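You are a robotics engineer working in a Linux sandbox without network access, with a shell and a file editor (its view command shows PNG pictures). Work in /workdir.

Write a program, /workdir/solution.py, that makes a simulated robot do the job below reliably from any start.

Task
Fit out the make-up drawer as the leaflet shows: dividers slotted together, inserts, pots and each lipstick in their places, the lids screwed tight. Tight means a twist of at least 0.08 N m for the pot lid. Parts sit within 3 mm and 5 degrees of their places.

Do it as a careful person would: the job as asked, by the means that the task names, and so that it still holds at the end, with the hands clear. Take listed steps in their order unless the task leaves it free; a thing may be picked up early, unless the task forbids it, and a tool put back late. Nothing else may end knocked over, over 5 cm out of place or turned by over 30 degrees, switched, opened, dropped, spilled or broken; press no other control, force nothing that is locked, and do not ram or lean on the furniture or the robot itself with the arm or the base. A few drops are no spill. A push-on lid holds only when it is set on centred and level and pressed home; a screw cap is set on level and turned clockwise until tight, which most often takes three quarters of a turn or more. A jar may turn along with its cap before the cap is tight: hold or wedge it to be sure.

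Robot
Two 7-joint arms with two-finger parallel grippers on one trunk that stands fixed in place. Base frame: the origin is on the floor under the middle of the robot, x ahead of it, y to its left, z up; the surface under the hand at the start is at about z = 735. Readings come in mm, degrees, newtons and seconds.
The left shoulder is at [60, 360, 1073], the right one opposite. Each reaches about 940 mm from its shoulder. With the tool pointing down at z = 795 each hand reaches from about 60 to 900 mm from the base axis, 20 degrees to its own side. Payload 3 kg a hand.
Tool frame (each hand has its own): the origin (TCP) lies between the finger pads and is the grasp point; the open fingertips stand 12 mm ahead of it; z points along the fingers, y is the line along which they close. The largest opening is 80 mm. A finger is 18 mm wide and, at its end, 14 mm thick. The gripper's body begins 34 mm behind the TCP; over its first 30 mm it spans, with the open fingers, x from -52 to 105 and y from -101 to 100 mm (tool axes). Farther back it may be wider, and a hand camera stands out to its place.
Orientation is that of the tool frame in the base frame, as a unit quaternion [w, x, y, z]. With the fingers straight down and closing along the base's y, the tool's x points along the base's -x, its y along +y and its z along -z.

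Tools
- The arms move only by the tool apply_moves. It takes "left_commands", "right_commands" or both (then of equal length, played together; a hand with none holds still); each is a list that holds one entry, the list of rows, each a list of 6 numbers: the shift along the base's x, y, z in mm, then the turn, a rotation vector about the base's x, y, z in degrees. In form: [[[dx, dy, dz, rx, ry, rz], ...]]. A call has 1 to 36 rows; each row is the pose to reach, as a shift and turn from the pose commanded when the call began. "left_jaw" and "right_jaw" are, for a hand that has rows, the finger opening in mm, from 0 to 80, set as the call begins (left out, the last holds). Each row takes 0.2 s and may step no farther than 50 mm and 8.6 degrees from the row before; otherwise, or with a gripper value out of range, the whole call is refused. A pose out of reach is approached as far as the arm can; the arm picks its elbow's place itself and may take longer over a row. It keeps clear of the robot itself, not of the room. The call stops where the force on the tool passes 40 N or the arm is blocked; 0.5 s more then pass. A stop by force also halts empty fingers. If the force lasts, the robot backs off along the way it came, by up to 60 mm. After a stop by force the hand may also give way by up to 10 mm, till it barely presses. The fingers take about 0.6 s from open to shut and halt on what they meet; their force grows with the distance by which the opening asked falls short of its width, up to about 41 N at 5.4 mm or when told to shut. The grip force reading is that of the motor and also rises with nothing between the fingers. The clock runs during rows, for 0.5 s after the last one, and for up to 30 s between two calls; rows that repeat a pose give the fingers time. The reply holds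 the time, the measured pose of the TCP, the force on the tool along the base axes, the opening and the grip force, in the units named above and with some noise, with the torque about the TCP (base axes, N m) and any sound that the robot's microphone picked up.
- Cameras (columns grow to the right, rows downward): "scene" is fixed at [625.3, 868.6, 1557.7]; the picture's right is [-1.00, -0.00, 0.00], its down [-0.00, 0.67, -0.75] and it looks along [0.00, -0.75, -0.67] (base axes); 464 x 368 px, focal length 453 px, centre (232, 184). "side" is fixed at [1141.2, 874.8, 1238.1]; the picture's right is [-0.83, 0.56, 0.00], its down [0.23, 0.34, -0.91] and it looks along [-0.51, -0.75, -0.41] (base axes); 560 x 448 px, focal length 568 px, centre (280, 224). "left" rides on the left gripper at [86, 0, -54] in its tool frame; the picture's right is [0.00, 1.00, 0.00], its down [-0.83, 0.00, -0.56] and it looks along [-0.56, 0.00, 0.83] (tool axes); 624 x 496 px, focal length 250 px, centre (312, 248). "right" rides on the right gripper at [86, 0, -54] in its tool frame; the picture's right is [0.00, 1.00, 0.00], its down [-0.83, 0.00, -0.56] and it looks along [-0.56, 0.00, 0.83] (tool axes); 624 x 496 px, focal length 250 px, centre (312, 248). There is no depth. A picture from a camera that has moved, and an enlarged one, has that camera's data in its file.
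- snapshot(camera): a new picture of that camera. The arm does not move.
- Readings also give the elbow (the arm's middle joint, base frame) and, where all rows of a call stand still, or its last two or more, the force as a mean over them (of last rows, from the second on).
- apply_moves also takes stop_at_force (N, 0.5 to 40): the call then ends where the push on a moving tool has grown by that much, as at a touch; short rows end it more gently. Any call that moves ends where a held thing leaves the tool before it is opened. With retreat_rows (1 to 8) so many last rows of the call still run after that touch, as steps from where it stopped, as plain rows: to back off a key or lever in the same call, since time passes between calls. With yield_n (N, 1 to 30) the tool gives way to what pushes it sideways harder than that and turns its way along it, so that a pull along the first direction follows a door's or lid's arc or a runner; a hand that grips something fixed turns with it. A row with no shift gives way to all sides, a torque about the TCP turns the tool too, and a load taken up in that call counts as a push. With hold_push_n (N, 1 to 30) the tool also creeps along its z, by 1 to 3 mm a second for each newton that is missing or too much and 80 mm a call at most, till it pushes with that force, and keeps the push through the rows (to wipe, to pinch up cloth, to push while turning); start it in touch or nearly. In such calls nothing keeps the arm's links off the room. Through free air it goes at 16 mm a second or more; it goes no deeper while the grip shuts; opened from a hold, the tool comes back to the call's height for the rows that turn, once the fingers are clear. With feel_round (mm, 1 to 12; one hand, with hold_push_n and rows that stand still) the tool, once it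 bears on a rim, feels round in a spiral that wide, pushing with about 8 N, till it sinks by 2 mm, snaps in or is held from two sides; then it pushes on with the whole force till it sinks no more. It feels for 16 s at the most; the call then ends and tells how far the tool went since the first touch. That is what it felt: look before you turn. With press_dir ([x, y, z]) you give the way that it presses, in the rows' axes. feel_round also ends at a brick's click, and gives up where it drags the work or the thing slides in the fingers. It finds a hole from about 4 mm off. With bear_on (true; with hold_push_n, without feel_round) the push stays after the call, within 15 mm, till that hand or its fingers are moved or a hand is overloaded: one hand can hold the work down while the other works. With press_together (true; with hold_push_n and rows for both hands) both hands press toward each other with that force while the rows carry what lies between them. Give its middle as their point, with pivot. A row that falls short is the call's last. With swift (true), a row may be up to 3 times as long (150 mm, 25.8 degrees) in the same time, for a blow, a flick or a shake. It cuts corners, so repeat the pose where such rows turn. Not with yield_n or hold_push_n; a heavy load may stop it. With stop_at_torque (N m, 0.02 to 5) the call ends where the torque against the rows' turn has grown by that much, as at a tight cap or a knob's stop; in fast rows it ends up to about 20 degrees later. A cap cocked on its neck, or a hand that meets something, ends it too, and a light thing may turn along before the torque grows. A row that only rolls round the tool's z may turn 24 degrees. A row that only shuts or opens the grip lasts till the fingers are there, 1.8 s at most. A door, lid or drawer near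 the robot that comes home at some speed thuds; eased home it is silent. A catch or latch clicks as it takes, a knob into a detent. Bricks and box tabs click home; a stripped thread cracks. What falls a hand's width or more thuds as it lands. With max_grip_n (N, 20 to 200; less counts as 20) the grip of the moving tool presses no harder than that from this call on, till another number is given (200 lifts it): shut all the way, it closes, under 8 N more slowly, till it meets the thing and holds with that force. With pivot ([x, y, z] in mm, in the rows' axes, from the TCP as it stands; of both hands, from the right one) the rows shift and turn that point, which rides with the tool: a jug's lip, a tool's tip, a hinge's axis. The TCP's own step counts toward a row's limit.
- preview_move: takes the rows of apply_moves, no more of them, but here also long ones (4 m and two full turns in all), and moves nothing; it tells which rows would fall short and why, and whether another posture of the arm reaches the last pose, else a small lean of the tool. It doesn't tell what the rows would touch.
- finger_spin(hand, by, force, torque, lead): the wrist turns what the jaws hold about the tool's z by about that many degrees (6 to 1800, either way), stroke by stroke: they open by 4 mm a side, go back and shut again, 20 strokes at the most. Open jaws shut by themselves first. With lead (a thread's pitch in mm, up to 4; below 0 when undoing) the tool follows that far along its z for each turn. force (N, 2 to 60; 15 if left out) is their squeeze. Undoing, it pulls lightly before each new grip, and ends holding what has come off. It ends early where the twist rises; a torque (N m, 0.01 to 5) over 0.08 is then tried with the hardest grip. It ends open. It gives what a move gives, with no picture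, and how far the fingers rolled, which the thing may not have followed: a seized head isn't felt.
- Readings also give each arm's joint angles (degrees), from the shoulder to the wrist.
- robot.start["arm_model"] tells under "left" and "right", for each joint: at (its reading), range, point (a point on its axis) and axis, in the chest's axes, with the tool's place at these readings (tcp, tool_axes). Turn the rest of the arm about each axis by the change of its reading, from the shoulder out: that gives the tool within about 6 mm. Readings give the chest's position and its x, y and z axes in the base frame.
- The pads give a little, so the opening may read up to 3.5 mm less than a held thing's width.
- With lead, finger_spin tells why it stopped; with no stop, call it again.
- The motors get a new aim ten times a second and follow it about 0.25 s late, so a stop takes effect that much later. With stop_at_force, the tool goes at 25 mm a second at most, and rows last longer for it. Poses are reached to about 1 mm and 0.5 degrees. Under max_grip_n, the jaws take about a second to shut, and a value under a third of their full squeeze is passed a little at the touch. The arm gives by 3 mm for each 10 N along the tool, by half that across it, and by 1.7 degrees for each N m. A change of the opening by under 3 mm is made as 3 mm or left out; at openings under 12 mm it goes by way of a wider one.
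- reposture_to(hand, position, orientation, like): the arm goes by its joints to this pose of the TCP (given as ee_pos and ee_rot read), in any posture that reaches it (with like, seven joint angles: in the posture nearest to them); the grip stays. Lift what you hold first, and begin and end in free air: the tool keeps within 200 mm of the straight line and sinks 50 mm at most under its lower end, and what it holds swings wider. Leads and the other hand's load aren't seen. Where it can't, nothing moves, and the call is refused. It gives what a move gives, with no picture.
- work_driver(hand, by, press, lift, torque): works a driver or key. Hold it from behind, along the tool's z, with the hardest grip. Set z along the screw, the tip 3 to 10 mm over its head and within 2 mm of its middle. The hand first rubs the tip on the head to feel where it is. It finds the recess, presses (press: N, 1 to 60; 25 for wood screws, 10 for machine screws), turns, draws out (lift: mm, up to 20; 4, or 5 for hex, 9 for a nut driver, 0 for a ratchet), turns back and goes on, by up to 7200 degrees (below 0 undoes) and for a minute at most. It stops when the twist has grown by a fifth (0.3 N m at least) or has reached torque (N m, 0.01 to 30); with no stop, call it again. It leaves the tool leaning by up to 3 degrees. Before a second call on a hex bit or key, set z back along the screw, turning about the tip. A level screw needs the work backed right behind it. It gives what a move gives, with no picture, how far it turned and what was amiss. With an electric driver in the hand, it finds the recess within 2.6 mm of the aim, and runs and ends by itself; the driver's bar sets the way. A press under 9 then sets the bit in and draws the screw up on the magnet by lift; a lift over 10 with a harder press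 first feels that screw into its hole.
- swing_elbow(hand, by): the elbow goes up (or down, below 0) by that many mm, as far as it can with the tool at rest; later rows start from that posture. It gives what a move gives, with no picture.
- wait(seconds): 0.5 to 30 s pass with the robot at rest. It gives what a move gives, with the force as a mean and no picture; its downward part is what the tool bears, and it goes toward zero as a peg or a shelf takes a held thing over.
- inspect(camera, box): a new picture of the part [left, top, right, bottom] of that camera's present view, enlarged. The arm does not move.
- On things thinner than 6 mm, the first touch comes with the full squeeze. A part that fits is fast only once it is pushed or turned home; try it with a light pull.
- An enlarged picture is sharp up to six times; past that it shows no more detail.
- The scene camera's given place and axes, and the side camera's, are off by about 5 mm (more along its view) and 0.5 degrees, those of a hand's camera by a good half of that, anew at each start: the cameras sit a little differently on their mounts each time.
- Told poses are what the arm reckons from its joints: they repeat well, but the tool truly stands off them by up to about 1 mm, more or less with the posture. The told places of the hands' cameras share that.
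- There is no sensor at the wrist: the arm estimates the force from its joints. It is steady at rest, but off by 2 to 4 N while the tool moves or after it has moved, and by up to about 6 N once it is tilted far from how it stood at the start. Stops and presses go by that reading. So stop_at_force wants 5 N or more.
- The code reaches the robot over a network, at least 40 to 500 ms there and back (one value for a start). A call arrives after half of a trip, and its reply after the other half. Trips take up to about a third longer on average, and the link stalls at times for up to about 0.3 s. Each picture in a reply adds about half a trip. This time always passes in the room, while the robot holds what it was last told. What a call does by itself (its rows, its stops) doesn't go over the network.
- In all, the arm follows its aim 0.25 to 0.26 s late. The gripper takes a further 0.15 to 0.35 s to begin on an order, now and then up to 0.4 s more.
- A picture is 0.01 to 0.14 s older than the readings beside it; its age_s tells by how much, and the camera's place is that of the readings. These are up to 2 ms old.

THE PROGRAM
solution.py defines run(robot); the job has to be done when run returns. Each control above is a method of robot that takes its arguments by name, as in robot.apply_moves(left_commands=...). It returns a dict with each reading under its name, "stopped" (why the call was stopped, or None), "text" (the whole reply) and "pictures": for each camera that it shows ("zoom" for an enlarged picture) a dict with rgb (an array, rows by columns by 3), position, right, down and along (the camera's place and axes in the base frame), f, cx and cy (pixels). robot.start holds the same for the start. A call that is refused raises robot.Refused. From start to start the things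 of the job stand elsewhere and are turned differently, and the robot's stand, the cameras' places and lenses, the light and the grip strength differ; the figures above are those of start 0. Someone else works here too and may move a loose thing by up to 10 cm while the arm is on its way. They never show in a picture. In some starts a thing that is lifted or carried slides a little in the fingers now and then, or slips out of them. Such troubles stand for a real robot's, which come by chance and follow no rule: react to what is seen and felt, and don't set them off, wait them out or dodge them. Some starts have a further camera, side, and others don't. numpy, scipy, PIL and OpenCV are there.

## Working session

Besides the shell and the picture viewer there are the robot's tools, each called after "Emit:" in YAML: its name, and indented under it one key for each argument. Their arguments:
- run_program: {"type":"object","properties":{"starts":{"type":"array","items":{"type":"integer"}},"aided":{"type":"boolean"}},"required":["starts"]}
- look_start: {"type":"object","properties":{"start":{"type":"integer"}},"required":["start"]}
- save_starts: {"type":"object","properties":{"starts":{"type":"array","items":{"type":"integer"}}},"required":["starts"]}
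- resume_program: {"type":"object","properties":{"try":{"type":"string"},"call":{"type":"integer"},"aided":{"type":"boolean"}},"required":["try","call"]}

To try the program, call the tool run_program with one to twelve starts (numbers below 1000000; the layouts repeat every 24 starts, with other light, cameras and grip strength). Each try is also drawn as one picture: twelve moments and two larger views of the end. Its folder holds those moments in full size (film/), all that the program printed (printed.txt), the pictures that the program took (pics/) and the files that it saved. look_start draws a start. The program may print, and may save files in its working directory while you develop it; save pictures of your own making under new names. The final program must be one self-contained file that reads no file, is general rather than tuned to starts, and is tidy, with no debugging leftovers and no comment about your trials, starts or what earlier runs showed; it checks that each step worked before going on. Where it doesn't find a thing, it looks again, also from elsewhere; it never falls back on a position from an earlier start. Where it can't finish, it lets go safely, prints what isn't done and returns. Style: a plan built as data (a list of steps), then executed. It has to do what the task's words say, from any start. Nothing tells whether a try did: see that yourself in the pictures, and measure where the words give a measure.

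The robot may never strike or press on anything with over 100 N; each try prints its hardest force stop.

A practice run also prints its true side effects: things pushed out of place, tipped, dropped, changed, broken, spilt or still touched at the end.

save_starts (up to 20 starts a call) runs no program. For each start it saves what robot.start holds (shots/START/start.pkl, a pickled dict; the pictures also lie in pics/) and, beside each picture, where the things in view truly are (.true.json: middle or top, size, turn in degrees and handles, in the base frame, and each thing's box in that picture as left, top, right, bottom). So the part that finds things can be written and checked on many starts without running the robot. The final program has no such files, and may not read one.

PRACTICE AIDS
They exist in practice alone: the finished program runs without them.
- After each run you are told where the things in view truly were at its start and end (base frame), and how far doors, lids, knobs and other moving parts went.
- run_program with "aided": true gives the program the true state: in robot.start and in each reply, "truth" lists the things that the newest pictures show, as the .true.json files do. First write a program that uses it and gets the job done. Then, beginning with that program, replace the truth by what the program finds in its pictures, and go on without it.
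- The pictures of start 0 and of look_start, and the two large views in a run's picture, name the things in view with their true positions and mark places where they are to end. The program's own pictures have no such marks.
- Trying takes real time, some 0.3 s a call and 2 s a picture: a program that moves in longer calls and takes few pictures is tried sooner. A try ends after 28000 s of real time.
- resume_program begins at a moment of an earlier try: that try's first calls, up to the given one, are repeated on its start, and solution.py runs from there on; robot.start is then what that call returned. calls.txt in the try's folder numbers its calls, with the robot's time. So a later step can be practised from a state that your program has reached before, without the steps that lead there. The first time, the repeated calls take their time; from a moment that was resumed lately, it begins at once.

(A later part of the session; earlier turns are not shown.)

View /workdir/tmp/a.png

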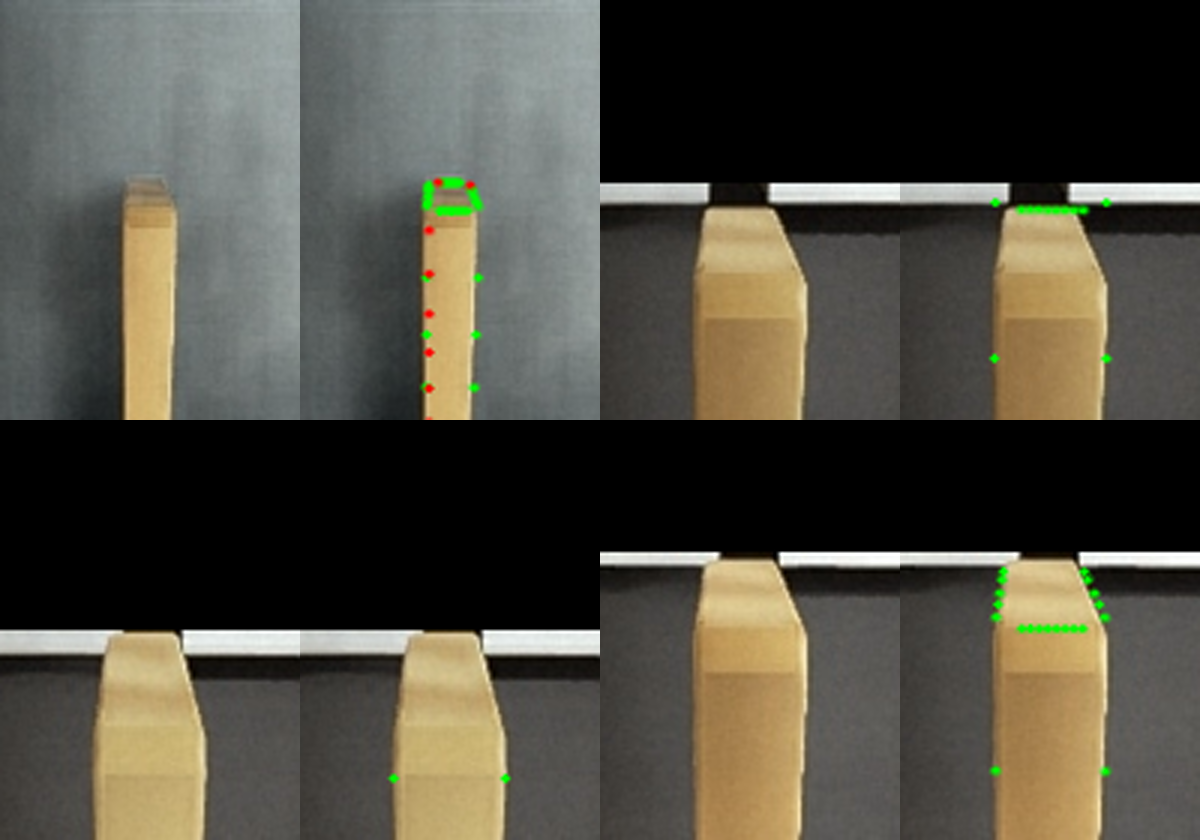

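```bash
cd /workdir && wc -l src/* && cat src/0_head* src/a_geom* src/b_shapes*
```

```text
    38 src/0_head.py
   220 src/a_geom.py
   183 src/b_shapes.py
   206 src/c_vision.py
   102 src/d_detect.py
   147 src/d_locate.py
   162 src/e_arm.py
   328 src/f_scene.py
   341 src/g_handle.py
   110 src/g_pass.py
   315 src/h_job.py
    54 src/i_plan.py
  2206 total
"""Fit out the make-up drawer: dividers, inserts, lipsticks, pots and lids, in the leaflet's order.

Lengths are in mm, angles in degrees, forces in newtons. Poses are 4 x 4 matrices in the base frame.
The drawer's frame lies under the middle of its floor, x to the right and y to the back as seen from the knob.
"""
import copy
import heapq
import itertools
from collections import namedtuple
from contextlib import suppress
from functools import cached_property, lru_cache

import cv2
import numpy as np
from numpy.linalg import inv, norm
from scipy import ndimage
from scipy.optimize import least_squares
from scipy.spatial.transform import Rotation

TABLE = 735.0
HIGH = TABLE + 315
FLOOR, RIM, PANEL = 6.0, 52.3, 68.5
DIVIDER_HEIGHT, POT_HEIGHT = 28.0, 36.0
GRID = FLOOR + DIVIDER_HEIGHT
LID_HEIGHT, LID_RESTING, LID_SEATED, THREAD = 15.0, 30.7, 26.1, 1.9
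RACK_FLOOR, RACK_RIBS, RACK_SLOTS = 10.0, 18.5, (-70, -35, 0, 35, 70)
FINGERTIP = 12.3
MOUNT_SIGMA = np.array([3, 3, 6, 0.35, 0.35, 0.35])

# Hue with its leeway, then the ranges of saturation and value, all after white balance.
COLOURS = {
    'pink': ((353, 24), (0.12, 0.6), (0.3, 2)), 'teal': ((183, 16), (0.25, 2), (0.05, 2)),
    'purple': ((305, 30), (0.22, 2), (0, 0.55)), 'pale': ((50, 90), (-1, 0.18), (0.68, 2)),
    'red': ((356, 10), (0.55, 2), (0.15, 2)), 'orange': ((20, 9), (0.55, 2), (0.3, 2)),
    'blue': ((223, 14), (0.45, 2), (0.1, 2)), 'black': ((0, 400), (-1, 0.55), (-1, 0.24)),
    'gold': ((45, 13), (0.33, 2), (0.2, 2)), 'wood': ((32, 14), (0.4, 2), (0.05, 2)),
    'lit wood': ((37, 11), (0.18, 0.7), (0.58, 2)),
}
# ---------------------------------------------------------------- geometry

def frame(x=0.0, y=0.0, z=0.0, yaw=0.0):
    """An upright pose as a 4 x 4 matrix."""
    c, s = np.cos(np.radians(yaw)), np.sin(np.radians(yaw))
    return np.array([[c, -s, 0, x], [s, c, 0, y], [0, 0, 1, z], [0, 0, 0, 1.0]])


def twist(v):
    """The pose for a shift v[:3] and a rotation vector v[3:]."""
    pose = np.eye(4)
    pose[:3, :3] = Rotation.from_rotvec(v[3:], degrees=True).as_matrix()
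    pose[:3, 3] = v[:3]
    return pose


def untwist(pose):
    return np.r_[pose[:3, 3], Rotation.from_matrix(pose[:3, :3]).as_rotvec(degrees=True)]


def apply(pose, points):
    return np.asarray(points, float) @ pose[:3, :3].T + pose[:3, 3]


def raised(pose, dz):
    return frame(z=dz) @ pose


def at_height(pose, z):
    return raised(pose, z - pose[2, 3])


def wrap(angle, period=360.0):
    return (angle + period / 2) % period - period / 2


def bearing(v):
    return np.degrees(np.arctan2(v[1], v[0]))


def yaw_of(pose):
    return bearing(pose[:, 0])


def tilt_of(pose):
    return np.degrees(np.arccos(np.clip(pose[2, 2], -1, 1)))


def levelled(pose, z):
    return frame(pose[0, 3], pose[1, 3], z, yaw_of(pose))


def apart(a, b):
    """Distance over the ground between two poses."""
    return norm(a[:2, 3] - b[:2, 3])


def nearest_twin(pose, like, period):
    """Of the turns of a pose that look alike, the one nearest to another pose."""
    turn = yaw_of(inv(pose) @ like)
    return pose @ frame(yaw=turn - wrap(turn, period) if period else turn)


def tool_pose(x, y, z, heading, pitch=0.0):
    """Fingers down, the camera looking along the heading; pitch swings the fingertips that way."""
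    return frame(x, y, z, heading) @ twist([0, 0, 0, 0, 180 - pitch, 0])


def heading_of(tool):
    return bearing(tool[:, 1]) - 90


def pitch_of(tool):
    return np.degrees(np.arctan2(-tool[2, 0], -tool[2, 2]))


# The turns that bring each side of a box to the top.
FACES = [twist([0, 0, 0, *turn]) for turn in ((0, 0, 0), (180, 0, 0), (90, 0, 0), (-90, 0, 0), (0, 90, 0), (0, -90, 0))]


def rectangle(x0, x1, y0, y1):
    return np.array([[x0, y0], [x1, y0], [x1, y1], [x0, y1]], float)


def square(half, x=0.0, y=0.0):
    return rectangle(x - half, x + half, y - half, y + half)


def disc(radius, sides=16):
    a = np.arange(sides) * 2 * np.pi / sides
    return radius * np.c_[np.cos(a), np.sin(a)]


def outline_normals(polygon):
    d = np.roll(polygon, -1, 0) - polygon
    return np.c_[d[:, 1], -d[:, 0]] / (norm(d, axis=1, keepdims=True) + 1e-9)


def gap(a, b):
    """Clearance between two convex polygons, below zero where they overlap."""
    axes = np.vstack([outline_normals(a), outline_normals(b)])
    pa, pb = a @ axes.T, b @ axes.T
    return np.maximum(pa.min(0) - pb.max(0), pb.min(0) - pa.max(0)).max()


def hull(points):
    return cv2.convexHull(np.asarray(points, np.float32)[:, :2].copy())[:, 0].astype(float)


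class Solid:
    """A convex prism: a counter-clockwise outline between two heights."""

    def __init__(self, outline, z0, z1):
        n = outline_normals(outline)
        self.planes = np.vstack([np.c_[n, np.zeros(len(n)), (n * outline).sum(1)], [0, 0, 1, z1], [0, 0, -1, -z0]])
        self.corners = np.vstack([np.c_[outline, np.full(len(outline), z)] for z in (z0, z1)])

    def moved(self, pose):
        other = copy.copy(self)
        normals = self.planes[:, :3] @ pose[:3, :3].T
        other.planes, other.corners = np.c_[normals, self.planes[:, 3] + normals @ pose[:3, 3]], apply(pose, self.corners)
        return other

    def depth(self, points):
        """How far inside each point lies, below zero outside."""
        return (self.planes[:, 3] - points @ self.planes[:, :3].T).min(-1)

    def front(self, points, eye, grow=0.0):
        """The share of the way from each point to the eye at which it last leaves the solid, zero if it misses it."""
        room = self.planes[:, 3] + grow - points @ self.planes[:, :3].T
        rate = (eye - points) @ self.planes[:, :3].T
        t = room / np.where(abs(rate) < 1e-9, 1e-9, rate)
        enter = np.where(rate <= -1e-9, t, 0).max(1)
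        leave = np.where(rate > -1e-9, t, 1).min(1)
        return leave * (enter < leave)


def ring(outline, z):
    corners = np.c_[outline, np.full(len(outline), z)]
    return list(zip(corners, np.roll(corners, -1, 0)))


def posts(outline, z0, z1):
    return [((x, y, z0), (x, y, z1)) for x, y in outline]


def rounded(outline, z0, z1, radius):
    """The solid and the edges of a prism whose edges are rounded off. Each edge comes with its bulge."""
    normals = np.c_[outline_normals(outline), np.zeros(len(outline))]
    mitres = (normals + np.roll(normals, 1, 0)) / (1 + (normals * np.roll(normals, 1, 0)).sum(1, keepdims=True))
    core, edges = outline - radius * mitres[:, :2], []
    for z, out, up in ((z0 + radius, 0.71, -0.71), (z1 - radius, 0.42, 0.91)):
        for (a, b), bulge in zip(ring(core, z), (normals * out + [0, 0, up]) * radius):
            edges.append((a + bulge, b + bulge, bulge))
    if len(outline) == 4:
        edges += [(a + bulge, b + bulge, bulge)
                  for (a, b), bulge in zip(posts(core, z0 + radius, z1 - radius), mitres * radius * 0.707)]
    return Solid(outline - 0.3 * radius * mitres[:, :2], z0, z1 - 0.3 * radius), edges


class Shape:
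    """A body: its solids, and points along the edges that a camera can see on it. plain leaves out the finest edges."""

    def __init__(self, solids, edges=(), step=2.0):
        self.solids = solids
        self.corners = np.vstack([s.corners for s in solids])
        self.size, self.middle = np.ptp(self.corners, axis=0), (self.corners.min(0) + self.corners.max(0)) / 2
        samples = []
        for edge in edges:
            a, b, bulge = np.array((*edge, (0, 0, 0))[:3], float)
            length = norm(b - a)
            count, trim = max(1, int(length / step)), min(1.0 / length, 0.2)
            shares = trim + (1 - 2 * trim) * (np.arange(count) + 0.5) / count
            samples += [(a + share * (b - a), (b - a) / length, bulge) for share in shares]
        self.points, self.tangents, self.bulges = np.reshape(samples, (-1, 3, 3)).transpose(1, 0, 2)
        self.plain = self

    @cached_property
    def skin(self):
        """Points spread over the body's surface, and the area that each stands for as seen along each axis."""
        counts = np.maximum(2, np.rint(self.size / ((self.size.prod() / self.size).sum() / 130) ** 0.5)).astype(int)
        points, areas = [], []
        for axis in np.eye(3):
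            ticks = [((np.arange(count) + 0.5) / count - 0.5) * size for size, count in zip(self.size, counts)]
            for foot in itertools.product(*[[0] if along else tick for tick, along in zip(ticks, axis)]):
                line = self.middle + foot + np.linspace(-0.5, 0.5, 60)[:, None] * axis * self.size
                inside = line[self.depth(np.eye(4), line) > -0.01]
                points += [*inside[:1], *inside[-1:]]
                areas += [axis * (self.size / counts).prod() / (self.size / counts)] * (len(points) - len(areas))
        return np.array(points), np.array(areas)

    def plus(self, other, pose):
        """This shape with another one set into it."""
        both = Shape(self.solids + [s.moved(pose) for s in other.solids])
        both.points = np.vstack([self.points, apply(pose, other.points)])
        both.tangents = np.vstack([self.tangents, other.tangents @ pose[:3, :3].T])
        both.bulges = np.vstack([self.bulges, other.bulges @ pose[:3, :3].T])
        return both

    def seen_from(self, pose, eye):
        """Where the edge points appear: a rounded edge that forms the outline is seen where the view grazes it."""
        side = np.cross(self.tangents, self.points - apply(inv(pose), eye))
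        side /= norm(side, axis=1, keepdims=True)
        lean, radius = (side * self.bulges).sum(1, keepdims=True), norm(self.bulges, axis=1, keepdims=True)
        grazed = (abs(lean) > 0.707 * radius) | (radius > 3)
        return apply(pose, self.points + grazed * (np.sign(lean) * radius * side - self.bulges))

    def hides(self, pose, points, eye, grow):
        back = inv(pose)
        points, eye = apply(back, points), apply(back, eye)
        return np.any([s.front(points, eye, grow) > 0 for s in self.solids], axis=0)

    def depth(self, pose, points):
        points = apply(inv(pose), points)
        return np.max([s.depth(points) for s in self.solids], axis=0)

    def footprint(self, pose):
        return hull(apply(pose, self.corners))


# ---------------------------------------------------------------- the things (origins under their middles)

def drawer_shape():
    inner, outer, panel = rectangle(-126, 126, -94, 94), rectangle(-138, 138, -106, 106), rectangle(-148, 148, -120, -106)
    edges = ring(inner, FLOOR) + ring(inner, RIM) + ring(outer, RIM)[1:] + ring(panel, PANEL)
    grooves = [frame(x, 94 * s, 0, 90 * s) for x in (-64, 0, 64) for s in (-1, 1)]
    grooves += [frame(126 * s, y, 0, 90 - 90 * s) for y in (-32, 32) for s in (-1, 1)]
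    for groove in grooves:
        sides = posts([(0, -2.35), (0, 2.35)], FLOOR, RIM) + ring(rectangle(0, 4.2, -2.35, 2.35), RIM)[:3]
        edges += [apply(groove, side) for side in sides]
    walls = [rectangle(-138, -126, -106, 106), rectangle(126, 138, -106, 106),
             rectangle(-126, 126, 94, 106), rectangle(-126, 126, -106, -94)]
    solids = [Solid(w, 0, RIM - 0.01) for w in walls] + [Solid(panel, 0, PANEL), Solid(inner, 0, FLOOR),
                                                         Solid(rectangle(-12, 12, -148, -120), 22, 46)]
    return Shape(solids, edges, 4.0)


def divider_shape(half, notches, pose):
    """A plate with notches half way down from its upper edge, turned to a pose."""
    ends = [-half] + [x + s * 2.25 for x in notches for s in (-1, 1)] + [half]
    lines = [((1.2 - half, 0), (half - 1.2, 0))] + [((x, 1.2), (x, 14)) for x in (-half, half)]
    lines += [((x - 2.25, 13.5), (x + 2.25, 13.5)) for x in notches]
    corners, solids = [(-half, 1.2), (half, 1.2)], [Solid(rectangle(-half, half, -2, 2), 0, 13.5)]
    for x0, x1 in zip(ends[::2], ends[1::2]):
        lines += [((x0 + 1.2, 28), (x1 - 1.2, 28)), ((x0, 14), (x0, 26)), ((x1, 14), (x1, 26))]
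        corners += [(x0 + 1.2, 28), (x1 - 1.2, 28), (x0, 26.6), (x1, 26.6)]
        solids.append(Solid(rectangle(x0, x1, -2, 2), 13, DIVIDER_HEIGHT))
    edges = [((x0, y, z0), (x1, y, z1)) for (x0, z0), (x1, z1) in lines for y in (-2, 2)]
    tips = [((x, y, z), (x, y + 0.3, z)) for x, z in corners for y in np.arange(-1.2, 1.1, 0.3)]
    shape, plain = (Shape([s.moved(pose) for s in solids], apply(pose, lines), 4.0) for lines in (edges + tips, edges))
    shape.plain = plain
    return shape


def rack_shape():
    base = rectangle(-65, 65, -84.5, 84.5)
    ribs = [rectangle(-65, 65, y - 8.4, y + 8.4) for y in RACK_SLOTS]
    edges = ring(base, 0) + ring(base, RACK_FLOOR) + [e for rib in ribs for e in ring(rib, RACK_RIBS)]
    return Shape([Solid(base, 0, RACK_FLOOR)] + [Solid(rib, 0, RACK_RIBS) for rib in ribs], edges, 4.0)


def stand_shape():
    low, high = rectangle(-28.3, 28.3, -28.3, 0), rectangle(-28.3, 28.3, 0, 28.3)
    edges = ring(square(28.3), 0.3) + ring(high, 39.7) + [e for k, e in enumerate(ring(low, 32.8)) if k != 2]
    edges += posts(low[:2], 0, 33) + posts(high[2:], 0, 40)
    for x, y in itertools.product((-13.5, 13.5), repeat=2):
        edges += ring(square(9.15, x, y), 40 if y > 0 else 33)
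    return Shape([Solid(low, 0, 32.8), Solid(high, 0, 39.7)], edges)


def caddy_shape():
    edges = ring(square(28.3), 0.3) + ring(square(28.3), 37.4) + ring(square(25.5), 37.4) + posts(square(27.8), 0, 38)
    return Shape([Solid(square(27.8), 0, 37.4)], edges)


def pad_shape():
    body, edges = rounded(square(28.5), 0, 32.2, 1.5)
    solids, angles = [body], np.linspace(0.3, np.pi - 0.3, 7)
    for y, side in itertools.product((-18.4, 0, 18.4), (-1, 1)):
        for x, radius in ((27.5, 7.2), (25.5, 9.2)):
            arc = [(side * x, y + radius * np.cos(a), 32 + radius * np.sin(a)) for a in angles]
            edges += zip(arc, arc[1:])
        edges.append(((-25.5, y + 9.2 * side, 32), (25.5, y + 9.2 * side, 32), (0, 9.2 * side, 0)))
    solids += [Solid(disc(9.2, 12), -25.5, 25.5).moved(twist([0, y, 32, 0, 90, 0])) for y in (-18.4, 0, 18.4)]
    return Shape(solids, edges)


def pot_shape():
    edges = ring(square(27.1), 0.3) + ring(square(26.9), 25.3) + posts(square(26.9), 0, 25)
    edges += ring(disc(13.4, 36), POT_HEIGHT) + ring(disc(16.1, 36), 26)
    return Shape([Solid(square(26.9), 0, 25.3), Solid(disc(16), 0, POT_HEIGHT)], edges)


def lipstick_shape():
    (base, base_edges), (cap, cap_edges) = rounded(square(8.5), 0, 18, 1.3), rounded(square(8.45), 18, 50, 1.3)
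    return Shape([base, cap], base_edges[:4] + base_edges[8:] + cap_edges, 1.5)


def lid_shape():
    edges = ring(disc(19.85, 48), 0.2) + ring(disc(17.5, 48), 0.2) + ring(disc(19.1, 48), 14.6)
    return Shape([Solid(disc(19.8), 0, 13.6), Solid(disc(19), 0, 14.6)], edges)


def leaflet_shape():
    """A board that leans back by 30 degrees, its origin under the middle of its lower edge."""
    face = np.array([(-211, 0, 2), (211, 0, 2), (211, 152, 265), (-211, 152, 265)], float)
    board = Solid(rectangle(-211, 211, 0, 155), 0, 265)
    board.planes = np.vstack([board.planes, [0, -0.866, 0.5, 1]])
    return Shape([board], list(zip(face, np.roll(face, -1, 0))), 8.0)


@lru_cache
def hand_shape(opening, whole=False):
    """The gripper in its tool frame, as it blocks its camera's view, or whole, with the camera and the wrist."""
    solids = [Solid(rectangle(-22, 22, -101, 101), -110, -34)]
    for s in (-1, 1):
        for y0, y1, z0, z1 in ((0, 14.5, -10, 12), (5, 21, -20, -10), (11, 27, -34, -20)):
            solids.append(Solid(rectangle(-10, 10, *sorted((s * (opening / 2 + y0), s * (opening / 2 + y1)))), z0, z1))
    if whole:
        solids += [Solid(rectangle(-54, 108, -27, 27), -130, -44), Solid(disc(85, 12), -290, -130)]
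    return Shape(solids)


@lru_cache
def hand_points(opening):
    """Points on the skin of the gripper, its camera and the wrist, in the tool frame."""
    half = opening / 2
    finger = [(x, s * (half + y), z) for s in (-1, 1) for x in (-9, -3, 3, 9)
              for y, z in ((0, 12), (7, 12), (14, 12), (14.5, 4), (14.5, -8), (21, -18), (27, -26))]
    body = itertools.product((-19, -6, 6, 19), np.linspace(-101, 101, 21), (-34, -100))
    profile = ((94, -48), (76, -59), (106, -64), (-28, -44.5), (-40, -44.5), (-52, -44.5))
    camera = [(x, y, z) for y in (-22, -11, 0, 11, 22) for x, z in profile]
    wrist = [(x, y, z) for x, y in disc(85, 12) for z in (-130, -180, -230)]
    return np.array(finger + list(body) + camera + wrist, float)


def lattice(x, y):
    return np.array(list(itertools.product(x, y)), float)


def blob(colour, inside, outside, heights):
    """Marks of a body that has one colour within a radius and not beyond another."""
    core = np.vstack([disc(inside * k / 3, 4 * k) for k in (1, 2, 3)])
    return [(colour, z, core, 1 / len(heights)) for z in heights] + [(colour, heights[0], disc(outside), -1)]


def leaflet_marks():
    """Pale paper around three rows of three drawings."""
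    marks = [('pale', z, lattice(range(-195, 200, 15), [0.577 * z]), 0.25) for z in (12, 86)]
    for z in (47, 123, 199):
        paper, drawings = lattice((-200, -190, -76, -60, 60, 76, 190, 200), [0.577 * z]), lattice((-136, 0, 136), (-8, 8))
        marks += [('pale', z, paper, 0.2), ('pale', z, drawings + [0, 0.577 * z], -0.36)]
    return marks


def rack_marks():
    comb = [(x, y) for y in RACK_SLOTS for x in range(-120, 121, 12) if abs(x) < 90 or y > 0]
    around = [(x, y) for x in (-112, 112) for y in RACK_SLOTS[:3]] + list(lattice(range(-60, 61, 30), (-105, 105)))
    return [('wood', z, np.array(comb, float), 1 / 2) for z in (34, 22)] + [('wood', 34, np.array(around, float), -0.7)]


def stand_marks():
    bars = [(a, b) for a in (-25.5, 0, 25.5) for b in range(-24, 25, 6)]
    return [('pale', 36, np.array(bars + [(b, a) for a, b in bars]), 1.3), ('pale', 36, square(13.5), -0.4),
            ('pale', 36, disc(46), -1)]


def lipstick_marks(colour):
    return blob(colour, 5, 16, (46, 35, 24)) + [('gold', 6, disc(7, 8), 0.4)]


# period: the turn after which a thing looks the same, 0 if it is round.
# marks: (colour, height, points, weight) that tell it from its surroundings when it stands on the table.
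# hold: the width and height of the part to grip from above, how deep to grip it, at which headings, how far off its middle.
# box: the size of the block at its foot that can be gripped from any other side.
# coats: the colours that it shows however it lies, on what share of its skin, between which heights.
Kind = namedtuple('Kind', 'name shape period marks hold box coats', defaults=(None,) * 4)
Hold = namedtuple('Hold', 'width top depths headings offsets', defaults=((0,),))
Coat = namedtuple('Coat', 'colour share low high', defaults=(0.8, 0, 99))
ENDS, SQUARE, DIAGONAL, ANY = (0, 180), range(0, 360, 90), range(45, 360, 90), range(0, 360, 45)
BEECH = (Coat('lit wood', 0.55), Coat('wood', 0.45))
DRAWER = Kind('drawer', drawer_shape(), 360)
LEAFLET = Kind('leaflet', leaflet_shape(), 360, leaflet_marks())
RACK = Kind('rack', rack_shape(), 360, rack_marks())
LONG = Kind('long divider', divider_shape(129.5, (-64, 0, 64), np.eye(4)), 180, None,
            Hold(4, 28, (17, 10), ENDS, (45,)), (259, 4, 28), BEECH)
SHORT = Kind('short divider', divider_shape(97.5, (-32, 32), twist([0, 0, DIVIDER_HEIGHT, 180, 0, 0])), 180, None,
             Hold(4, 28, (17, 10), ENDS, (12,)), (195, 4, 28), BEECH)
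CADDY = Kind('pin caddy', caddy_shape(), 90, blob('teal', 26, 44, (36, 22)),
             Hold(57, 38, (18, 8), SQUARE), (57, 57, 38), (Coat('teal'),))
PAD = Kind('ring pad', pad_shape(), 180, blob('purple', 25, 44, (32, 20)),
           Hold(57, 36, (20, 7), SQUARE), (57, 57, 32), (Coat('purple'),))
STAND = Kind('lipstick stand', stand_shape(), 360, stand_marks(),
             Hold(57, 36, (18, 7), SQUARE), (57, 57, 33), (Coat('pale', 0.45),))
POT = Kind('pot', pot_shape(), 90, blob('pink', 24, 43, (25, 14)),
           Hold(32, 36, (8.5,), DIAGONAL), (55, 55, 26), (Coat('pink'),))
LID = Kind('lid', lid_shape(), 0, blob('gold', 17, 27, (14,)),
           Hold(40, 15, (12.5, 9), ANY, (5, -5)), (40, 40, 15), (Coat('gold', 0.7),))
RED, ORANGE, BLACK, BLUE = (Kind(f'{colour} lipstick', lipstick_shape(), 90, lipstick_marks(colour), Hold(16, 50, (19, 13), SQUARE),
                                 (17, 17, 50), (Coat(colour, 0.7, 18), Coat('gold', 0.35, 0, 18)))
                            for colour in ('red', 'orange', 'black', 'blue'))
DIVIDERS = (LONG, SHORT)
STOCK = ((POT, 4), (CADDY, 1), (PAD, 1), (STAND, 1), (RED, 1), (ORANGE, 1), (BLUE, 1), (BLACK, 1), (LID, 4))
```

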